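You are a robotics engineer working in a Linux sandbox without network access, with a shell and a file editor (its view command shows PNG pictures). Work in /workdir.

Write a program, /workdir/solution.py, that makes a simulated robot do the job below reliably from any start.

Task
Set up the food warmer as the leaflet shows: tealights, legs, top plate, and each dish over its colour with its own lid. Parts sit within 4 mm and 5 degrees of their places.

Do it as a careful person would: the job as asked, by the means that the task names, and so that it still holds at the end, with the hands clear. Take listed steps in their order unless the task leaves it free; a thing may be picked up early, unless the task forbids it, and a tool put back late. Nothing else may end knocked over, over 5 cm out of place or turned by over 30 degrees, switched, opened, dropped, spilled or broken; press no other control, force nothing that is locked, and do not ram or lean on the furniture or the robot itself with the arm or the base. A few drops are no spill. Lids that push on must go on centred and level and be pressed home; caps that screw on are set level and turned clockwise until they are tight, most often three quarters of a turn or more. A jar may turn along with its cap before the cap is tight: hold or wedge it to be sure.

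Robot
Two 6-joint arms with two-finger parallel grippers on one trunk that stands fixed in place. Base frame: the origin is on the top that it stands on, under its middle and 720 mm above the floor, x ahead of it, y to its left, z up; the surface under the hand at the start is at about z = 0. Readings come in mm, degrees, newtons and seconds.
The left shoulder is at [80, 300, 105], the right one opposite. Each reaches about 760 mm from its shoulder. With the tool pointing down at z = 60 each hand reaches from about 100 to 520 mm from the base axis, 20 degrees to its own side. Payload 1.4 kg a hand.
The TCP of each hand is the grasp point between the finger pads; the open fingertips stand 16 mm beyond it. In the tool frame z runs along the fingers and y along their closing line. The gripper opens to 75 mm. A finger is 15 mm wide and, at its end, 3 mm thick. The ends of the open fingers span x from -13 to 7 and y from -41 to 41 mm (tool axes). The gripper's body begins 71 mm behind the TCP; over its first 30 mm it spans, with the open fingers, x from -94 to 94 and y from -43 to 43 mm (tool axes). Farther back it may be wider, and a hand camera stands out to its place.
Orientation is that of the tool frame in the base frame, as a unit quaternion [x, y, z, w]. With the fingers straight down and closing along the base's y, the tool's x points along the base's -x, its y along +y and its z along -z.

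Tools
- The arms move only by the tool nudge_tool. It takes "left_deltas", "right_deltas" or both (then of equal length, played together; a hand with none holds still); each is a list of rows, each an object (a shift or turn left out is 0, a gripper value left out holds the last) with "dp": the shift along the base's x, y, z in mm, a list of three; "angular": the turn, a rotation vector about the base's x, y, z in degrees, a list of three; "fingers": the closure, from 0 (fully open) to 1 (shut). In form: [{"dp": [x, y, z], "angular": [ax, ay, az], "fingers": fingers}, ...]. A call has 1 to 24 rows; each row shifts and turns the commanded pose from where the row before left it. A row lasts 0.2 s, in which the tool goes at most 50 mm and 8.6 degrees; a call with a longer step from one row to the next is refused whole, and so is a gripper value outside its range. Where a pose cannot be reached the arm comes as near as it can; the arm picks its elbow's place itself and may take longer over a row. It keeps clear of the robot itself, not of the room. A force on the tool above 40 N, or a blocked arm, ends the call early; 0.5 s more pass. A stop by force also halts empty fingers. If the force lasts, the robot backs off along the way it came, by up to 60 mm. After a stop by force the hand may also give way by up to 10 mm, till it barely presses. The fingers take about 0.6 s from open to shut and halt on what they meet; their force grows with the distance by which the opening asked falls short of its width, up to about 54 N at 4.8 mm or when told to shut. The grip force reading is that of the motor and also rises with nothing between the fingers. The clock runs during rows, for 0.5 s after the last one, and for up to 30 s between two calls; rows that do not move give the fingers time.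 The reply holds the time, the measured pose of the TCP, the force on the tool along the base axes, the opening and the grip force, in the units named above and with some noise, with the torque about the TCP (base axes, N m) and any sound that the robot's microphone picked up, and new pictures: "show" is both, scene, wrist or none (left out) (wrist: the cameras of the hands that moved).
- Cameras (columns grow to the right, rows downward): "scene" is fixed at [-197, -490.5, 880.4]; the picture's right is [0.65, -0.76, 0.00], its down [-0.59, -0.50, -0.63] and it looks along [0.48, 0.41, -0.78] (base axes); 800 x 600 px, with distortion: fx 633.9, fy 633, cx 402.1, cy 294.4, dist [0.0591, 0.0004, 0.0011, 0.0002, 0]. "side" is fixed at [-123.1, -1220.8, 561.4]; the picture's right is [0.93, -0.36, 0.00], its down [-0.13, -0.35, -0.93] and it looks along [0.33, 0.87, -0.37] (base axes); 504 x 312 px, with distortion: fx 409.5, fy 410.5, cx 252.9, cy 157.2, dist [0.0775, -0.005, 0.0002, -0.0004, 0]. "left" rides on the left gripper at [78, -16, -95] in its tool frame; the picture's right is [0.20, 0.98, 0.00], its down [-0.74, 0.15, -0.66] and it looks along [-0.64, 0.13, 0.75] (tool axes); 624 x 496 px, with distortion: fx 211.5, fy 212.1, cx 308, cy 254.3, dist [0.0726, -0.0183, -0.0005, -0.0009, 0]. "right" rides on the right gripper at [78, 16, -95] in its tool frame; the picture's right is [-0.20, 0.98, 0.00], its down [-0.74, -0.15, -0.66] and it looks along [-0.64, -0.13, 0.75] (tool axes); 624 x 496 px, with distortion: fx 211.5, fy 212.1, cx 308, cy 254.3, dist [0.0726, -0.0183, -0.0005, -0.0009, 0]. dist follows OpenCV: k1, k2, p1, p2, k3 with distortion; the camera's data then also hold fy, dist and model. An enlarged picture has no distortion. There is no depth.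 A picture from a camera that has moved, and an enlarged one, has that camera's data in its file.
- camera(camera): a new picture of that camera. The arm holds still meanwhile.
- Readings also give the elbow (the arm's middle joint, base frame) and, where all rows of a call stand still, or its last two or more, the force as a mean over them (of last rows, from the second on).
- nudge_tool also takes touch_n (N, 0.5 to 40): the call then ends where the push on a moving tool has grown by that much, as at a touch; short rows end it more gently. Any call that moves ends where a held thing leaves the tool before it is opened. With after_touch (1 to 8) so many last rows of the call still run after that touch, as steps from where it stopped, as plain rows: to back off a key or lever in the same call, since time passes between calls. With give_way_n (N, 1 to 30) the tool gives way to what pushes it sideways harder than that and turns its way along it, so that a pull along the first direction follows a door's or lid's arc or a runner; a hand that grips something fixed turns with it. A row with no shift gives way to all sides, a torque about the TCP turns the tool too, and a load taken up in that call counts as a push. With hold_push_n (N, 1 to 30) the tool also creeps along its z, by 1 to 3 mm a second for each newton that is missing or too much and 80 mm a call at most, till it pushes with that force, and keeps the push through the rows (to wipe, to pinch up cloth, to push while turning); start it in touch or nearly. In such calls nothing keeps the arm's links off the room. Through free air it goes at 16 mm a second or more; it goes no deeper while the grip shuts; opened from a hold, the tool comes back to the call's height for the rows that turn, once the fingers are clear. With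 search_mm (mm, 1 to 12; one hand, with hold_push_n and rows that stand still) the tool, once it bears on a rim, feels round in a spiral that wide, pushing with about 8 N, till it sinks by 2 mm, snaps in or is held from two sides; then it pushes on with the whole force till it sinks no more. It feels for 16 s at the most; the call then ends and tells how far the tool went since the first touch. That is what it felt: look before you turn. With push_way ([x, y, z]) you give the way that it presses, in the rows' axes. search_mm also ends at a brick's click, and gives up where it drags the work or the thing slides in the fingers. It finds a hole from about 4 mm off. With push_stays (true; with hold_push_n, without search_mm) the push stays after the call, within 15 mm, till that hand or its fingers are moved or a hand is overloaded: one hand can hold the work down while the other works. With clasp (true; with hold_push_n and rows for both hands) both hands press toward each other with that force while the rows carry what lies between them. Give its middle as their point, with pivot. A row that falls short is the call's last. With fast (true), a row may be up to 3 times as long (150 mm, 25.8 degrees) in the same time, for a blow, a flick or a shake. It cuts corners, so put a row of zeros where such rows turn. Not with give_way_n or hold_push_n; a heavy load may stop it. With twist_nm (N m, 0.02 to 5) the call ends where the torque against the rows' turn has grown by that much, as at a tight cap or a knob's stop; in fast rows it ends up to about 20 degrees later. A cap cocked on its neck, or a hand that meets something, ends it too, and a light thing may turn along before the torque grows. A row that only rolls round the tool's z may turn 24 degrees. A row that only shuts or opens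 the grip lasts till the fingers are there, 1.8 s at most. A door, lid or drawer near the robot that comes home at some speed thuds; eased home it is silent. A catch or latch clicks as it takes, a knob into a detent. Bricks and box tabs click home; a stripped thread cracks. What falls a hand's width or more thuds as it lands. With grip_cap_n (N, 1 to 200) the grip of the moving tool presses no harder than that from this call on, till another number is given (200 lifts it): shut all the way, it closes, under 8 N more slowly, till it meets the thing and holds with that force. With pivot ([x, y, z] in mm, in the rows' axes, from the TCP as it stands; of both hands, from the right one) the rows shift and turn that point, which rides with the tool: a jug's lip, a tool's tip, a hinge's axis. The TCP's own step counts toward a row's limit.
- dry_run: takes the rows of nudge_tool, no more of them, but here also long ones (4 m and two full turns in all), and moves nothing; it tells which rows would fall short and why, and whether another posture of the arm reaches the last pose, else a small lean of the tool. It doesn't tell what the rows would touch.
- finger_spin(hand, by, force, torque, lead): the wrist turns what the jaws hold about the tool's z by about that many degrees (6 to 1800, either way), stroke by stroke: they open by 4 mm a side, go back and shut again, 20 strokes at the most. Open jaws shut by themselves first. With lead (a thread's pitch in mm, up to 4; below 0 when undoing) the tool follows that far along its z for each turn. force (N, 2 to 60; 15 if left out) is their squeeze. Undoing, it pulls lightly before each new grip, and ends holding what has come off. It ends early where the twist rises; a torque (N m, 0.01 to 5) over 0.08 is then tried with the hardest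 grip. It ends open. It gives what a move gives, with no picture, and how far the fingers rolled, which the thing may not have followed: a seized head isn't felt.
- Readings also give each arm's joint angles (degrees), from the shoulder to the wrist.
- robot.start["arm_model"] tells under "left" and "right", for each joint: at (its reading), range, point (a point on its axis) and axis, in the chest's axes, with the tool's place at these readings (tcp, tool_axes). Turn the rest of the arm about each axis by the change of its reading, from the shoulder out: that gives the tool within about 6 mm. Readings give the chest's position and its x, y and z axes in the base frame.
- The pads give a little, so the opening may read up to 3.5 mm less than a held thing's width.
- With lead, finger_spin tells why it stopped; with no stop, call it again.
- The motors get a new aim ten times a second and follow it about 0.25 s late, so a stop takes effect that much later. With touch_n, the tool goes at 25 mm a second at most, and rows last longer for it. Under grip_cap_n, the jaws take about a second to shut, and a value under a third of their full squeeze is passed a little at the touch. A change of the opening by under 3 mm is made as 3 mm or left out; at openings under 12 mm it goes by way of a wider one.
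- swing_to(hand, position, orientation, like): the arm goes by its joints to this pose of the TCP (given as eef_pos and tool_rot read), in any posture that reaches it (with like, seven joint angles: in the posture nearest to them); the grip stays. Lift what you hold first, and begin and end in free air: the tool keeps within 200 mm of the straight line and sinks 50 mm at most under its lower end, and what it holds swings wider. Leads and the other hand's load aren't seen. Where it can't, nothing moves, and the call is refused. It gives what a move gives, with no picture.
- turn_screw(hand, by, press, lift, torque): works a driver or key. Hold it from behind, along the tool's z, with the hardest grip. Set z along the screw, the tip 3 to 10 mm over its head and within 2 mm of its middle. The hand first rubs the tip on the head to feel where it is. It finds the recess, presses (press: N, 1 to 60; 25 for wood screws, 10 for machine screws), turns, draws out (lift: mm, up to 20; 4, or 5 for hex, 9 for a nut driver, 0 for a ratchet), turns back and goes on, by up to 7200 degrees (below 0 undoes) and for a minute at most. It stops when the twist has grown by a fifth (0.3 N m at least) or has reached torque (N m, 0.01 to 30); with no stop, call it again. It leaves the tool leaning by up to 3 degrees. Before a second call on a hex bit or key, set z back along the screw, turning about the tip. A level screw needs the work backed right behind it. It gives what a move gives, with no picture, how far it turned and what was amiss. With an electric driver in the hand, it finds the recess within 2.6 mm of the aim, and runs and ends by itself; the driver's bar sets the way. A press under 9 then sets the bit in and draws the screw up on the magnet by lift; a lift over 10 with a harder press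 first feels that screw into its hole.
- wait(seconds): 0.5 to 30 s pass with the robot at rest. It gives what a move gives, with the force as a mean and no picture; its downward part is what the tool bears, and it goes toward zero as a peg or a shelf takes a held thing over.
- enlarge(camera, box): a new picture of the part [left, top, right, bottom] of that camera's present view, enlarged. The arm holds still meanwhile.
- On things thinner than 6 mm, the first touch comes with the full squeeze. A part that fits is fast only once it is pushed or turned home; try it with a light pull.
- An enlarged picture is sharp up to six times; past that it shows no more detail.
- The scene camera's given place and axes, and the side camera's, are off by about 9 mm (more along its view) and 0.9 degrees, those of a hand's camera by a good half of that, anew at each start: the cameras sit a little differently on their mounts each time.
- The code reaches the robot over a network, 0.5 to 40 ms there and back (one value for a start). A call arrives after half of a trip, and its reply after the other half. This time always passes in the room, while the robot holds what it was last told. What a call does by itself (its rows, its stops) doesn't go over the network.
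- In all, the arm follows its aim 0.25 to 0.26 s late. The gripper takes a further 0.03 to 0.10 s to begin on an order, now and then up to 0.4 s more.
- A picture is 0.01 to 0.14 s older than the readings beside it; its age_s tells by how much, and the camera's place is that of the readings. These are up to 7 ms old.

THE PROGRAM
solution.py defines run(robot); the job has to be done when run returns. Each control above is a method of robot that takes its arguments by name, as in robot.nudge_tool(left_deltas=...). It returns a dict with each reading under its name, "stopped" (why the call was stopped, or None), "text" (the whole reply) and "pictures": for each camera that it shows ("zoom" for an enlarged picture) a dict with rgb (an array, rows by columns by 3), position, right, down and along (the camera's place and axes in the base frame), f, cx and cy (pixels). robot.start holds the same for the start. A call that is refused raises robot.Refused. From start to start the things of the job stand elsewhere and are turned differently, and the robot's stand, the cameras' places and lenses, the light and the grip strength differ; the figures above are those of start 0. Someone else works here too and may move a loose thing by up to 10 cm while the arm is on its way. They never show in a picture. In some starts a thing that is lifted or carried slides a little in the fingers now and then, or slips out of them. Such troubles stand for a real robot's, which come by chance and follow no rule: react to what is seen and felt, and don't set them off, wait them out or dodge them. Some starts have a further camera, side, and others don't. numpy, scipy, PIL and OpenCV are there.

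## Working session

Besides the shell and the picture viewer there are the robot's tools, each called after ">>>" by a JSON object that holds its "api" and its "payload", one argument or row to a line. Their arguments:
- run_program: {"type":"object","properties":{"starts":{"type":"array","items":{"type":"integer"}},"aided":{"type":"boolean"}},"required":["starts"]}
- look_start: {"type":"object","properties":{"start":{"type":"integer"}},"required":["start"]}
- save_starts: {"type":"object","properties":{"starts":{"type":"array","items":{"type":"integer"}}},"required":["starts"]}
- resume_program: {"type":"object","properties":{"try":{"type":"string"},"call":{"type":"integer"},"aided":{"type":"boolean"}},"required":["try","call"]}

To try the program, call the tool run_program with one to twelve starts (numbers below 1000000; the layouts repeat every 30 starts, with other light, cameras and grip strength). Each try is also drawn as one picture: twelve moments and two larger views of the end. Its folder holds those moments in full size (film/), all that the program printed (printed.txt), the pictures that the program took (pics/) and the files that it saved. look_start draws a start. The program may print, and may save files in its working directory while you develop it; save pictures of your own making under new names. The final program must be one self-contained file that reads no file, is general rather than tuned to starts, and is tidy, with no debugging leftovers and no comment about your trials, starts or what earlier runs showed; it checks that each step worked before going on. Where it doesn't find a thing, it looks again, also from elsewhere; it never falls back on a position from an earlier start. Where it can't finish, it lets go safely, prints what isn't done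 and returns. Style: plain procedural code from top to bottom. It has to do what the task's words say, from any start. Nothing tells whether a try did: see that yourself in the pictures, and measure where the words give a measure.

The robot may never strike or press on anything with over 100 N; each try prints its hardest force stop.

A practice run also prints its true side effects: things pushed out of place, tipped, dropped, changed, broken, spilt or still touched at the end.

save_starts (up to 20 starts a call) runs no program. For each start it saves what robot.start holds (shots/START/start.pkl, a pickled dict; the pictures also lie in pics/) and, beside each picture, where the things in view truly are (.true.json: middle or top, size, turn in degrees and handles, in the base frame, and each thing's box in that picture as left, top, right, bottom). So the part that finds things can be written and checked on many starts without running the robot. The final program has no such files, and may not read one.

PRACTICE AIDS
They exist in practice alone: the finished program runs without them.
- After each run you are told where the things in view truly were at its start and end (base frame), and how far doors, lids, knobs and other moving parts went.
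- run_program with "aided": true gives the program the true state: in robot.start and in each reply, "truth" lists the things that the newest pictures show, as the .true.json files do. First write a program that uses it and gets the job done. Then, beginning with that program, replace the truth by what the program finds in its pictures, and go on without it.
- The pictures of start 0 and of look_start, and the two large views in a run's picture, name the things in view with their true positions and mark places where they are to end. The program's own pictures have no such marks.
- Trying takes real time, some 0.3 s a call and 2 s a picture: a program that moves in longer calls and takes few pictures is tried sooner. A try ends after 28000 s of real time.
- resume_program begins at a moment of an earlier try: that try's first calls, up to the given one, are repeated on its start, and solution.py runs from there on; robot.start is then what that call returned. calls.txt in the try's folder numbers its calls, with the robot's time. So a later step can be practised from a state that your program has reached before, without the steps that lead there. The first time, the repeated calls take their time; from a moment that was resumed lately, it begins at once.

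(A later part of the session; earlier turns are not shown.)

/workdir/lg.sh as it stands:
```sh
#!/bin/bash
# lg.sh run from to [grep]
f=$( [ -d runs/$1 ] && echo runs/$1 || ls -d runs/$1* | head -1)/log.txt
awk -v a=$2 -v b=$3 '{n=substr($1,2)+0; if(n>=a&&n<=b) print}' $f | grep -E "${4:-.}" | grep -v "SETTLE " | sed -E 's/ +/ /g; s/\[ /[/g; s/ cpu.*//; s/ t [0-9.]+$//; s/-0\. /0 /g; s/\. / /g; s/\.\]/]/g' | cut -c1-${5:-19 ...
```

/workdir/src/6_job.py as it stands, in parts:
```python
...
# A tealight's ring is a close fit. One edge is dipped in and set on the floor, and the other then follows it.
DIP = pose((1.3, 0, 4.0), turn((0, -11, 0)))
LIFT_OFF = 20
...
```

```bash
cd /workdir && ./lg.sh 028_start61 357 438 'PICK|LET_GO|!!!|look tea|TEATEST|SEARCH|FOUND' 200; grep -n '!!!!' runs/028_start58/log.txt
```

```text
[357] TEATEST biased [2.1 0 0.7] [3.9 0.2 4.6] False TRUE [243.0, -189.0] foot 21.0 yaw -95.0 tilt 8
[357] PICK tealight 2 right at [240.5 -189.3 48.3] lean 0 roll -1
[361] look tealight 2 [239.9 -189.5 25.4] yaw 30.1 tilt 9.1 change [-0.6 -0.1 1.1 0.1 -0.6 0 ] TRUE [243.0, -189.0] foot 21.0 yaw -95.0 tilt 8
[366] look tealight 2 [240.4 -188.9 41.6] yaw 30.4 tilt 8.7 change [0.6 -0.2 0 -0.1 0.2 0 ] TRUE [244.0, -188.0] foot 37.0 yaw -95.0 tilt 8
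[368] look tealight 2 [238.3 -189.3 41.3] yaw 30.2 tilt 11.0 change [-0.8 0.6 -0.1 0.1 0 0.1] TRUE [241.0, -189.0] foot 36.0 yaw -95.0 tilt 10
[376] LET_GO tealight 2 [239.6 -189.9 26 ] yaw 30.3 tilt 11.4 right at [238.9 -191.3 51.1] lean 3 roll -1
[379] look tealight 2 [239.7 -190.2 24.8] yaw 30.1 tilt 8.1 change [2.2 0.5 3.1 2.1 -7.8 0 ] TRUE [243.0, -190.0] foot 21.0 yaw -95.0 tilt 8
[381] TEATEST again [0 0 0] [2.2 -0.3 4.3] False TRUE [243.0, -190.0] foot 21.0 yaw -95.0 tilt 8
[381] PICK tealight 2 right at [239.7 -190.2 48.8] lean 0 roll -1
[385] look tealight 2 [239.6 -190.3 25.4] yaw 30.2 tilt 8.4 change [-0.1 -0.1 0.6 -0.4 -0.4 0 ] TRUE [243.0, -190.0] foot 21.0 yaw -95.0 tilt 8
[390] !!!! Setback: the tealight 2 slipped out of the right hand.
[392] TEATEST again [0 0 0] [2.2 -0.3 4.3] False TRUE [242.0, -190.0] foot 21.0 yaw -92.0 tilt 6
[392] SEARCH ['tealight 2']
[414] FOUND? tealight 2 True [239.8 -189.9 24.3] yaw 30.9 tilt 8.4 TRUE [242.0, -190.0] foot 21.0 yaw -92.0 tilt 6
[416] TEATEST again [0 0 0] [2.2 -0.3 4.3] False TRUE [242.0, -190.0] foot 21.0 yaw -92.0 tilt 6
[416] PICK tealight 2 right at [239.8 -189.9 48.3] lean 0 roll -1
[420] look tealight 2 [239.3 -190.3 24.5] yaw 30.9 tilt 7.8 change [-0.5 -0.4 0.3 -0.9 0.4 0 ] TRUE [242.0, -190.0] foot 21.0 yaw -92.0 tilt 6
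[425] look tealight 2 [239 -191.2 42.7] yaw 31.3 tilt 8.2 change [0.6 -0.1 0.2 0 -0.9 -0.1] TRUE [242.0, -191.0] foot 40.0 yaw -93.0 tilt 7
[427] look tealight 2 [238.5 -191.2 41.8] yaw 30.3 tilt 10.9 change [-0.2 -0.5 -0.2 0 -0.6 0.1] TRUE [240.0, -192.0] foot 38.0 yaw -94.0 tilt 9
[432] LET_GO tealight 2 [239.2 -189.8 26 ] yaw 29.9 tilt 11.5 right at [238.9 -191.2 49.7] lean 4 roll -1
[435] look tealight 2 [238.4 -190.6 21.6] yaw 30.0 tilt 0.4 change [0.8 0.1 -0.2 -0.4 0.1 0 ] TRUE [242.0, -190.0] foot 22.0 yaw -95.0 tilt 0
[437] TEATEST again [0 0 0] [1.8 -0.1 4.2] True TRUE [242.0, -190.0] foot 22.0 yaw -95.0 tilt 0
[437] PICK tealight 2 right at [238.4 -190.6 46.7] lean 0 roll -2
50:[33] !!!! Setback: something is in the hand's way.
1252:[661] !!!! Not in place: plate, red dish, yellow dish, green dish, red lid, yellow lid, green lid, leg 1, leg 2
```

```bash
cd /workdir && ./lg.sh 028_start58 22 48 . 230; ./lg.sh 028_start37 482 488 . 200
```

```text
[22] .r n24 cmd [-70 -285.6 7.3 -2.8 10.5 -50.1] got [-65.9 -282.4 7.3 -2.8 10.8 -49.9] at [305.1 -366.1 155.4] F [2.4 -0.7 1.6] op 74.9 g 0.2
[23] .r n12 cmd [-96.8 -55.4 3.5 1.9 4.8 -24 ] got [-98.9 -56.1 4.5 2.2 5.4 -24.3] at [206.2 -422.2 159.9] F [0.6 0.1 0.5] op 74.9 g 0.0
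[24] .l n3 cmd [0 0 0 0 0 0] got [-0.3 0.2 0 0 0.1 0 ] at [259.6 334.4 159 ] F [1.4 0.1 -0.1] op 51.8 g 0.0
[25] .l n24 cmd [178.6 -163.6 -35 5 -14.4 -6.5] got [178.4 -161.3 -34.4 4.6 -14.6 -5.9] at [438 173.1 124.6] F [2.3 -0.9 1.8] op 51.8 g 0.0
[26] .l n11 cmd [36.3 -123.5 -52.8 -0.2 -6.7 -2.9] got [36.1 -124.3 -51.5 0.1 -6.5 -3.4] at [474.1 48.8 73.1] F [-1.2 0.4 -1.3] op 51.8 g 0.1
[27] .l n2 cmd [1.2 -1.9 -1.7 0.2 -0.2 0.3] got [3.1 -1.7 -3 0.2 -0.2 0.6] at [477.2 47.1 70.1] F [-7.6 4.8 -2.5] op 51.8 g 0.0
[28] locate cam change [-0.4 0.7 -1.6 0.5 0 -0.1] board:38/0.34 plate:33/1.00 leg2:24/0.95 tealight2:12/1.00 tealight3:10/1.00
[28] look tealight 2 [484.1 38.3 8 ] yaw 0.0 tilt 0.0 change [-0.2 -0.1 0 0 0 0 ] TRUE [473.0, 40.0] foot 8.0 yaw -90.0 tilt 0
[29] .l n2 cmd [0.1 -0.7 -4.5 -0.4 -0.4 0.1] got [-0.5 -1.2 -7.8 -0.3 -0.5 0.3] at [476.7 45.9 62.3] F [3 -1.2 0.1] op 51.8 g 0.1
[30] .l n2 cmd [-1.3 0.3 3 0 0 0 ] got [-2.2 0.5 1.2 0 0.2 0 ] at [474.5 46.4 63.5] F [0.7 -0.7 -2 ] op 51.8 g 0.1
[31] .l n2 cmd [0.9 -0.1 3 0 0 0 ] got [0.5 0.2 2.6 0 0 0.1] at [475 46.6 66.1] F [-0.2 -0.1 -0.1] op 51.8 g 0.1
[31] settled [0.4 -0.4 0.8 -0.1 -0.1 -0.6]
[32] .l n8 cmd [0.1 -0.2 -37.3 -0.1 -0.1 -0.6] got [0.9 -0.9 -30.2 -0.3 -0.8 -0.6] at [475.9 45.7 35.9] F [-0.2 1.1 -0.5] op 51.8 g 0.1
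[33] .l n4 cmd [0.8 -0.7 13.1 -0.2 -0.7 0.1] got [-0.1 0.1 7.4 0.1 0.1 -0.1] at [475.8 45.8 43.3] F [1 -0.7 0.1] op 51.8 g 0.1
[33] !!!! Setback: something is in the hand's way.
[33] MOVE_ON tealight 2
[33] PICK tealight 2 left at [483 41.5 33 ] lean 20 roll -41
[34] .l n3 cmd [0 0 0 0 0 0] got [0 -0.1 0.2 0 0 0 ] at [475.8 45.7 43.5] F [0.5 0.7 -0.4] op 51.8 g 0.1
[35] .l n15 cmd [1.3 3.7 31.4 0.3 7.9 -72 ] got [1.3 2.5 37.3 0.2 7.6 -72.4] at [477.1 48.2 80.8] F [3.8 -2.6 1.1] op 51.8 g 0.1
[36] .l n2 cmd [0.1 1.1 -7.5 0.1 0.1 0.5] got [0.6 0.1 -7.7 -0.1 0 0.5] at [477.7 48.3 73.1] F [1.1 0.6 0.7] op 51.8 g 0.1
[37] locate cam change [0.6 0.7 -0.7 0.1 -0.3 0.1] board:22/0.41 plate:68/0.78 redlid:10/0.71 greenlid:8/0.48 tealight2:16/1.00 tealight3:20/0.96
[37] look tealight 2 [483.4 38.3 8 ] yaw 0.0 tilt 0.0 change [-0.7 0.1 0 0 0 0 ] TRUE [473.0, 40.0] foot 8.0 yaw -90.0 tilt 0
[38] .l n2 cmd [-1.3 -0.5 -5.6 0.2 0.1 -0.1] got [-1 0.2 -7.1 0.3 0.4 0 ] at [476.7 48.5 66 ] F [0.7 -0.2 -1.4] op 51.8 g 0.0
[38] settled [-0.8 0.3 1.7 0.1 -0.1 -0.1]
[39] .l n8 cmd [-1.1 0.5 -36.3 0.1 -0.1 -0.1] got [-2.2 1.7 -39.1 0 0.2 0 ] at [474.5 50.2 26.9] F [2.2 -0.9 -0.8] op 51.8 g 0.1
[40] .l n2 cmd [1 -1.2 2.8 0 0 0 ] got [1.6 -0.7 4.1 0 -0.2 0 ] at [476.1 49.5 31 ] F [-4.8 3.1 -0.5] op 51.8 g 0.1
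[40] settled [-0.5 -0.6 -1.3 0.1 -0.2 -0.2]
[41] .l n3 cmd [0 0 0 0 0 0] got [0.1 -0.2 0 -0.1 -0.1 -0.1] at [476.2 49.3 31 ] F [-1.1 1.2 -0.1] op 36.7 g 13.9
[42] .l n5 cmd [0.3 -0.3 20 -0.1 -0.1 -0.1] got [-1.1 0.3 17.2 0.3 0.4 -0.1] at [475.1 49.6 48.2] F [-1.6 0.8 -0.8] op 36.7 g 13.9
[43] locate cam change [0.4 0.6 -0.2 0.2 0 0.1] board:12/0.25 plate:63/0.72 greenlid:5/0.26 tealight3:25/0.93
[43] refit tealight 2 slack 0.7/1.2 support 0.84 change [0.6 -1.1 1.1 -0.5 0.5 0.1]
[43] look tealight 2 [482.9 38.2 26.1] yaw -71.7 tilt 0.9 change [0.9 -0.6 1.1 -0.4 0.5 0.2] TRUE [473.0, 41.0] foot 27.0 yaw -90.0 tilt 1
[43] PUT_DOWN tealight 2 spot [201.6 29.5 8 ] yaw 90.0 tilt 0.0
[44] .l n24 cmd [-249.5 -14.8 13.9 1.3 -2.7 10.3] got [-247.4 -17.1 17.9 1 -3.1 10.4] at [227.7 32.5 66.1] F [2.6 -4.9 0.3] op 36.7 g 14.3
[45] .l n4 cmd [-26.9 10.1 -5.5 0 -0.4 1.3] got [-26.4 10.8 -5.9 0.1 0 0.9] at [201.3 43.3 60.2] F [1.5 -1.2 0.2] op 36.7 g 13.7
[46] locate cam change [0.5 1.5 -1.1 0.3 -0.4 0.1] board:71/1.00 base:33/0.89 plate:33/0.34 reddish:12/0.70 yellowlid:3/1.00 greenlid:3/0.60 tealight3:4/1.00
[46] refit plate slack 0.1/8.0 support 0.40 change [0.6 2.4 0 0 0 0.6]
[46] refit plate slack 0.1/8.0 support 0.42 change [4.7 -0.2 0 0 0 0.4]
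[46] refit plate slack 0.1/8.0 support 0.30 change [5.2 -4.4 0 0 0 -0.8]
[46] refit plate slack 0.1/8.0 support 0.05 change [-2.6 6.4 0 0 0 1.3]
[46] refit tealight 2 slack 0.7/1.2 support 0.74 change [0.1 -0.2 0.3 -0.7 0 0 ]
[46] refit tealight 2 slack 2.0/1.6 support 0.42 change [-1.3 1.6 -3.7 0.3 0.2 -0.1]
[46] refit tealight 2 slack 3.0/2.3 support 0.72 change [-0.5 0.7 0.8 -0.7 -0.3 -0.1]
[46] refit tealight 2 slack 7.1/5.3 support 0.68 change [-4.6 2.9 1.4 -20 -9 1.8]
[46] look tealight 2 [203.2 29.1 38.4] yaw -60.3 tilt 0.6 change [0.4 0.9 -0.3 -0.6 -0.2 0 ] TRUE [193.0, 30.0] foot 38.0 yaw -78.0 tilt 1
[47] .l n4 cmd [-1.6 0.2 -12.2 0.6 -0.2 0.3] got [-2.9 0.6 -10.2 0.5 -0.8 0.3] at [198.4 43.9 50 ] F [0 0.8 0.5] op 36.7 g 13.6
[48] .l n2 cmd [1.2 -0.4 -2.1 0 0 0 ] got [-0.1 -0.2 -1.7 0 0 0 ] at [198.3 43.7 48.3] F [0.1 0.4 0 ] op 36.7 g 13.8
[482] .r n2 cmd [-0.1 -0.8 -5.7 -0.1 0 0.1] got [0.3 -0.6 -5.2 -0.3 0.3 -0.1] at [244.2 -186.6 86.1] F [-1 -0.3 -0.2] op 52.4 g 0.1
[482] settled [0 -0.7 -0.7 -0.1 -0.2 0.2]
[483] .r n8 cmd [-0.3 -0.8 -38.5 -0.1 -0.2 0.2] got [1.1 -0.4 -37.6 -0.1 -0.1 0.1] at [245.3 -187 48.5] F [-0.3 -0.3 0.6] op 52.4 g 0.1
[484] .r n2 cmd [-1.4 -0.4 0 0 0 0 ] got [-1.6 -0.5 -0.9 -0.1 0.2 0.1] at [243.7 -187.5 47.6] F [2.1 2.1 0.1] op 52.4 g 0.0
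[484] settled [0.2 0 -0.1 0.1 -0.3 0 ]
[485] .r n3 cmd [0 0 0 0 0 0] got [-1.1 0.2 -0.3 0 -0.1 0 ] at [242.6 -187.3 47.3] F [1 0.6 0.4] op 37.1 g 9.1
[486] .r n5 cmd [-1 0.3 19.6 0 -0.1 0 ] got [0 -0.8 18.7 -0.2 -0.3 0.1] at [242.6 -188.1 66 ] F [1.2 0.3 -0.4] op 23.8 g 0.0
[486] STOP/TEXT stopped in row 5 (right hand): the held thing left the tool; the commanded pose is now the measured one ['stopped in row 5 (right hand): the held thing left the tool; the commanded pos
[487] wait 51.3 0.0 []
[487] !!!! Setback: the tealight 2 slipped out of the right hand.
[488] wait 51.3 0.0 []
```

```bash
cd /workdir && sed -i 's/DIP = pose((1.3, 0, 4.0), turn((0, -11, 0)))/DIP = pose((0, 0, 4), turn((0, -11, 0)))/' src/6_job.py && ./build.sh dev && cat par.sh && (timeout 560 python3 lk.py all held '025*' > tmp/h.txt 2>&1 & timeout 560 python3 lk.py all loose '025*' > tmp/l.txt 2>&1; timeout 200 python3 lk.py all pick '025*' > tmp/p.txt 2>&1; wait); tail -n 15 tmp/h.txt tmp/l.txt tmp/p.txt
```

```text
#!/bin/bash
# par.sh script args : runs over two halves of the recorded runs
export OMP_NUM_THREADS=1 OPENBLAS_NUM_THREADS=1
A=${A:-"016_start1 016_start4 016_start5 016_start6 014_start0 015_start2"}; B=${B:-"016_start7 016_start8 016_start10 016_start11 016_start13 015_start3"}
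set -f; python3 "$@" $A > tmp/a.txt 2>&1 & python3 "$@" $B > tmp/b.txt 2>&1; wait; cat tmp/a.txt tmp/b.txt
==> tmp/h.txt <==
025_start62 325 plate [-0.  -0.5  4.1  0.1] True 
025_start62 328 plate [-1.7 -0.3  6.1  0.6] True 
025_start62 334 plate [-1.7 -0.2  5.9 -0.8] True 
025_start63 215 tealight 2 [-2.  -0.2  3.1 -1.7] True 
025_start63 280 tealight 2 [-2.1 -0.9  3.9 -2.8] True 
025_start63 282 tealight 2 [-1.5  0.6  3.7 -0.7] True 
025_start63 312 tealight 2 [-1.9  0.1  3.3 -0.9] True 
025_start63 340 tealight 2 [-1.7 -0.1  3.4 -1.9] True 
025_start63 372 tealight 2 [-1.2  0.8  3.4 -0.8] True 
025_start63 404 tealight 2 [-2.   0.   3.3 -0.2] True 
025_start63 406 tealight 2 [-1.8  0.4  3.5 -0.6] True 
025_start63 435 tealight 2 [-2.6 -0.8  3.5 -2.4] True 
025_start63 437 tealight 2 [-1.7  0.3  3.6 -0.2] True 
025_start63 439 tealight 2 [-2.   0.   3.6 -1.9] True 
592 mean [ 0.3  0.1  0.7 -0.1] sd [0.89, 0.73, 2.68, 0.76] 298s

==> tmp/l.txt <==
025_start44 373 plate [-1.2  0.2  4.5  0.5] True 
025_start52 475 leg 1 [-3.   0.9  0.9  9.6] True 
025_start52 479 leg 1 [-1.2  0.2 -3.7  5.7] True 
025_start52 483 leg 1 [ 0.2 -0.  -3.3  3.9] True 
025_start54 333 plate [-0.9  0.3  4.5  0.6] True 
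025_start55 348 plate [-1.3 -0.3  4.4  0.5] True 
025_start56 388 plate [-0.5 -0.4  3.9  0.4] True 
025_start57 373 plate [-0.2 -0.   4.4  0.2] True 
025_start58 405 plate [-0.9  0.2  4.1  0.4] True 
025_start59 331 plate [-0.1 -0.5  4.3  0.1] True 
025_start60 429 plate [-1.1 -0.3  5.2  0.2] True 
025_start61 364 plate [-1.3  0.5  4.6  0.3] True 
025_start62 358 plate [-1.1  0.3  4.1  0.4] True 
215 mean [ 0.1  0.2 -0.   0.5] sd [0.66, 0.51, 1.3, 0.91] 153s

==> tmp/p.txt <==
025_start44 337 plate [ 0.6 -0.3  4.1  0. ] True 
025_start52 387 plate [ 0.4 -0.2  3.9  0. ] True 
025_start54 297 plate [ 0.5 -0.6  4.   0. ] True 
025_start55 310 plate [ 0.5 -0.6  4.   0. ] True 
025_start56 64 tealight 3 [-69.4 -60.4  -0.    0. ] False the tealight 3 isn't where it was
025_start56 345 plate [ 0.5 -0.4  4.   0. ] True 
025_start57 306 plate [ 0.4 -0.2  4.   0. ] True 
025_start58 339 plate [ 0.6 -0.5  3.9  0. ] True 
025_start59 293 plate [ 0.6 -0.4  4.1  0. ] True 
025_start60 144 tealight 2 [-67.5  -4.6  -0.    0. ] False the tealight 2 isn't where it was
025_start60 394 plate [ 0.5 -0.4  4.   0. ] True 
025_start61 303 plate [ 0.5 -0.2  4.   0. ] True 
025_start62 317 plate [ 0.4 -0.5  3.9  0. ] True 
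191 mean [-0.5 -0.2  0.2  0. ] sd [7.0, 4.41, 0.93, 0.01] 97s
```

```bash
cd /workdir && grep -v "plate\|tealight" tmp/h.txt | head -30; grep -c tealight tmp/h.txt; cat fin.py; rm -rf runs/01[0-5]* 2>/dev/null; df -h /workdir | tail -1; du -sh runs
```

```text
025_start52 467 leg 1 [ 2.4 -0.6  6.  -6.2] True 
025_start52 491 leg 1 [ 9.5 10.  53.3 -7. ] True 
025_start57 425 yellow dish [ 0.5 -1.3  3.7 -0.6] True 
025_start57 428 yellow dish [ 1.1 -2.1  3.1 -0.5] True 
025_start60 693 green lid [0.9 0.6 4.1 0.2] True 
592 mean [ 0.3  0.1  0.7 -0.1] sd [0.89, 0.73, 2.68, 0.76] 298s
13
"""Final errors from the last truth of aided runs."""
import pickle,glob,sys,numpy as np,collections
E=collections.defaultdict(list)
for d in sorted(sum([glob.glob('runs/'+p+'*') for p in sys.argv[1:]],[])):
    fs=sorted(glob.glob(d+'/states/*truth.pk'))
    if not fs or 'is set up' not in open(d+'/printed.txt').read(): print(d,'NOT DONE');continue
    ts=pickle.load(open(fs[-1],'rb'));seen={}
    for x in ts:
        for a in (x.get('things') if isinstance(x,dict) else x) or []: seen[a['name'],round(a['centre'][1]/50)]=a
    b=next(a for a in seen.values() if a['name']=='warmer base')['centre'];out=[]
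    for (n,_),a in seen.items():
        k={'warmer leg':(66,(158,-158)),'top plate':(117,(0,)),'tealight':(30,(98,0,-98))}.get(n) or ((119,(98,0,-98)) if n.endswith('lid') else (86,(98,0,-98)) if n.endswith('dish') else None)
        if not k: continue
        e=min(np.hypot(a['centre'][0]-b[0],a['centre'][1]-b[1]-y) for y in k[1]);E[n.split()[-1]].append(e)
        if e>2.9 or abs(a['centre'][2]-k[0])>1 or a['tilt']>1: out.append(f"{n} {e:.1f} z{a['centre'][2]} t{a['tilt']}")
    if out or b[:2]!=[241,-190]: print(d,b,out)
for k,v in E.items(): print(k,len(v),np.percentile(v,[50,90,97,100]).round(1))
/dev/vda        252G   11G   71G  13% /
8.9G	runs
```

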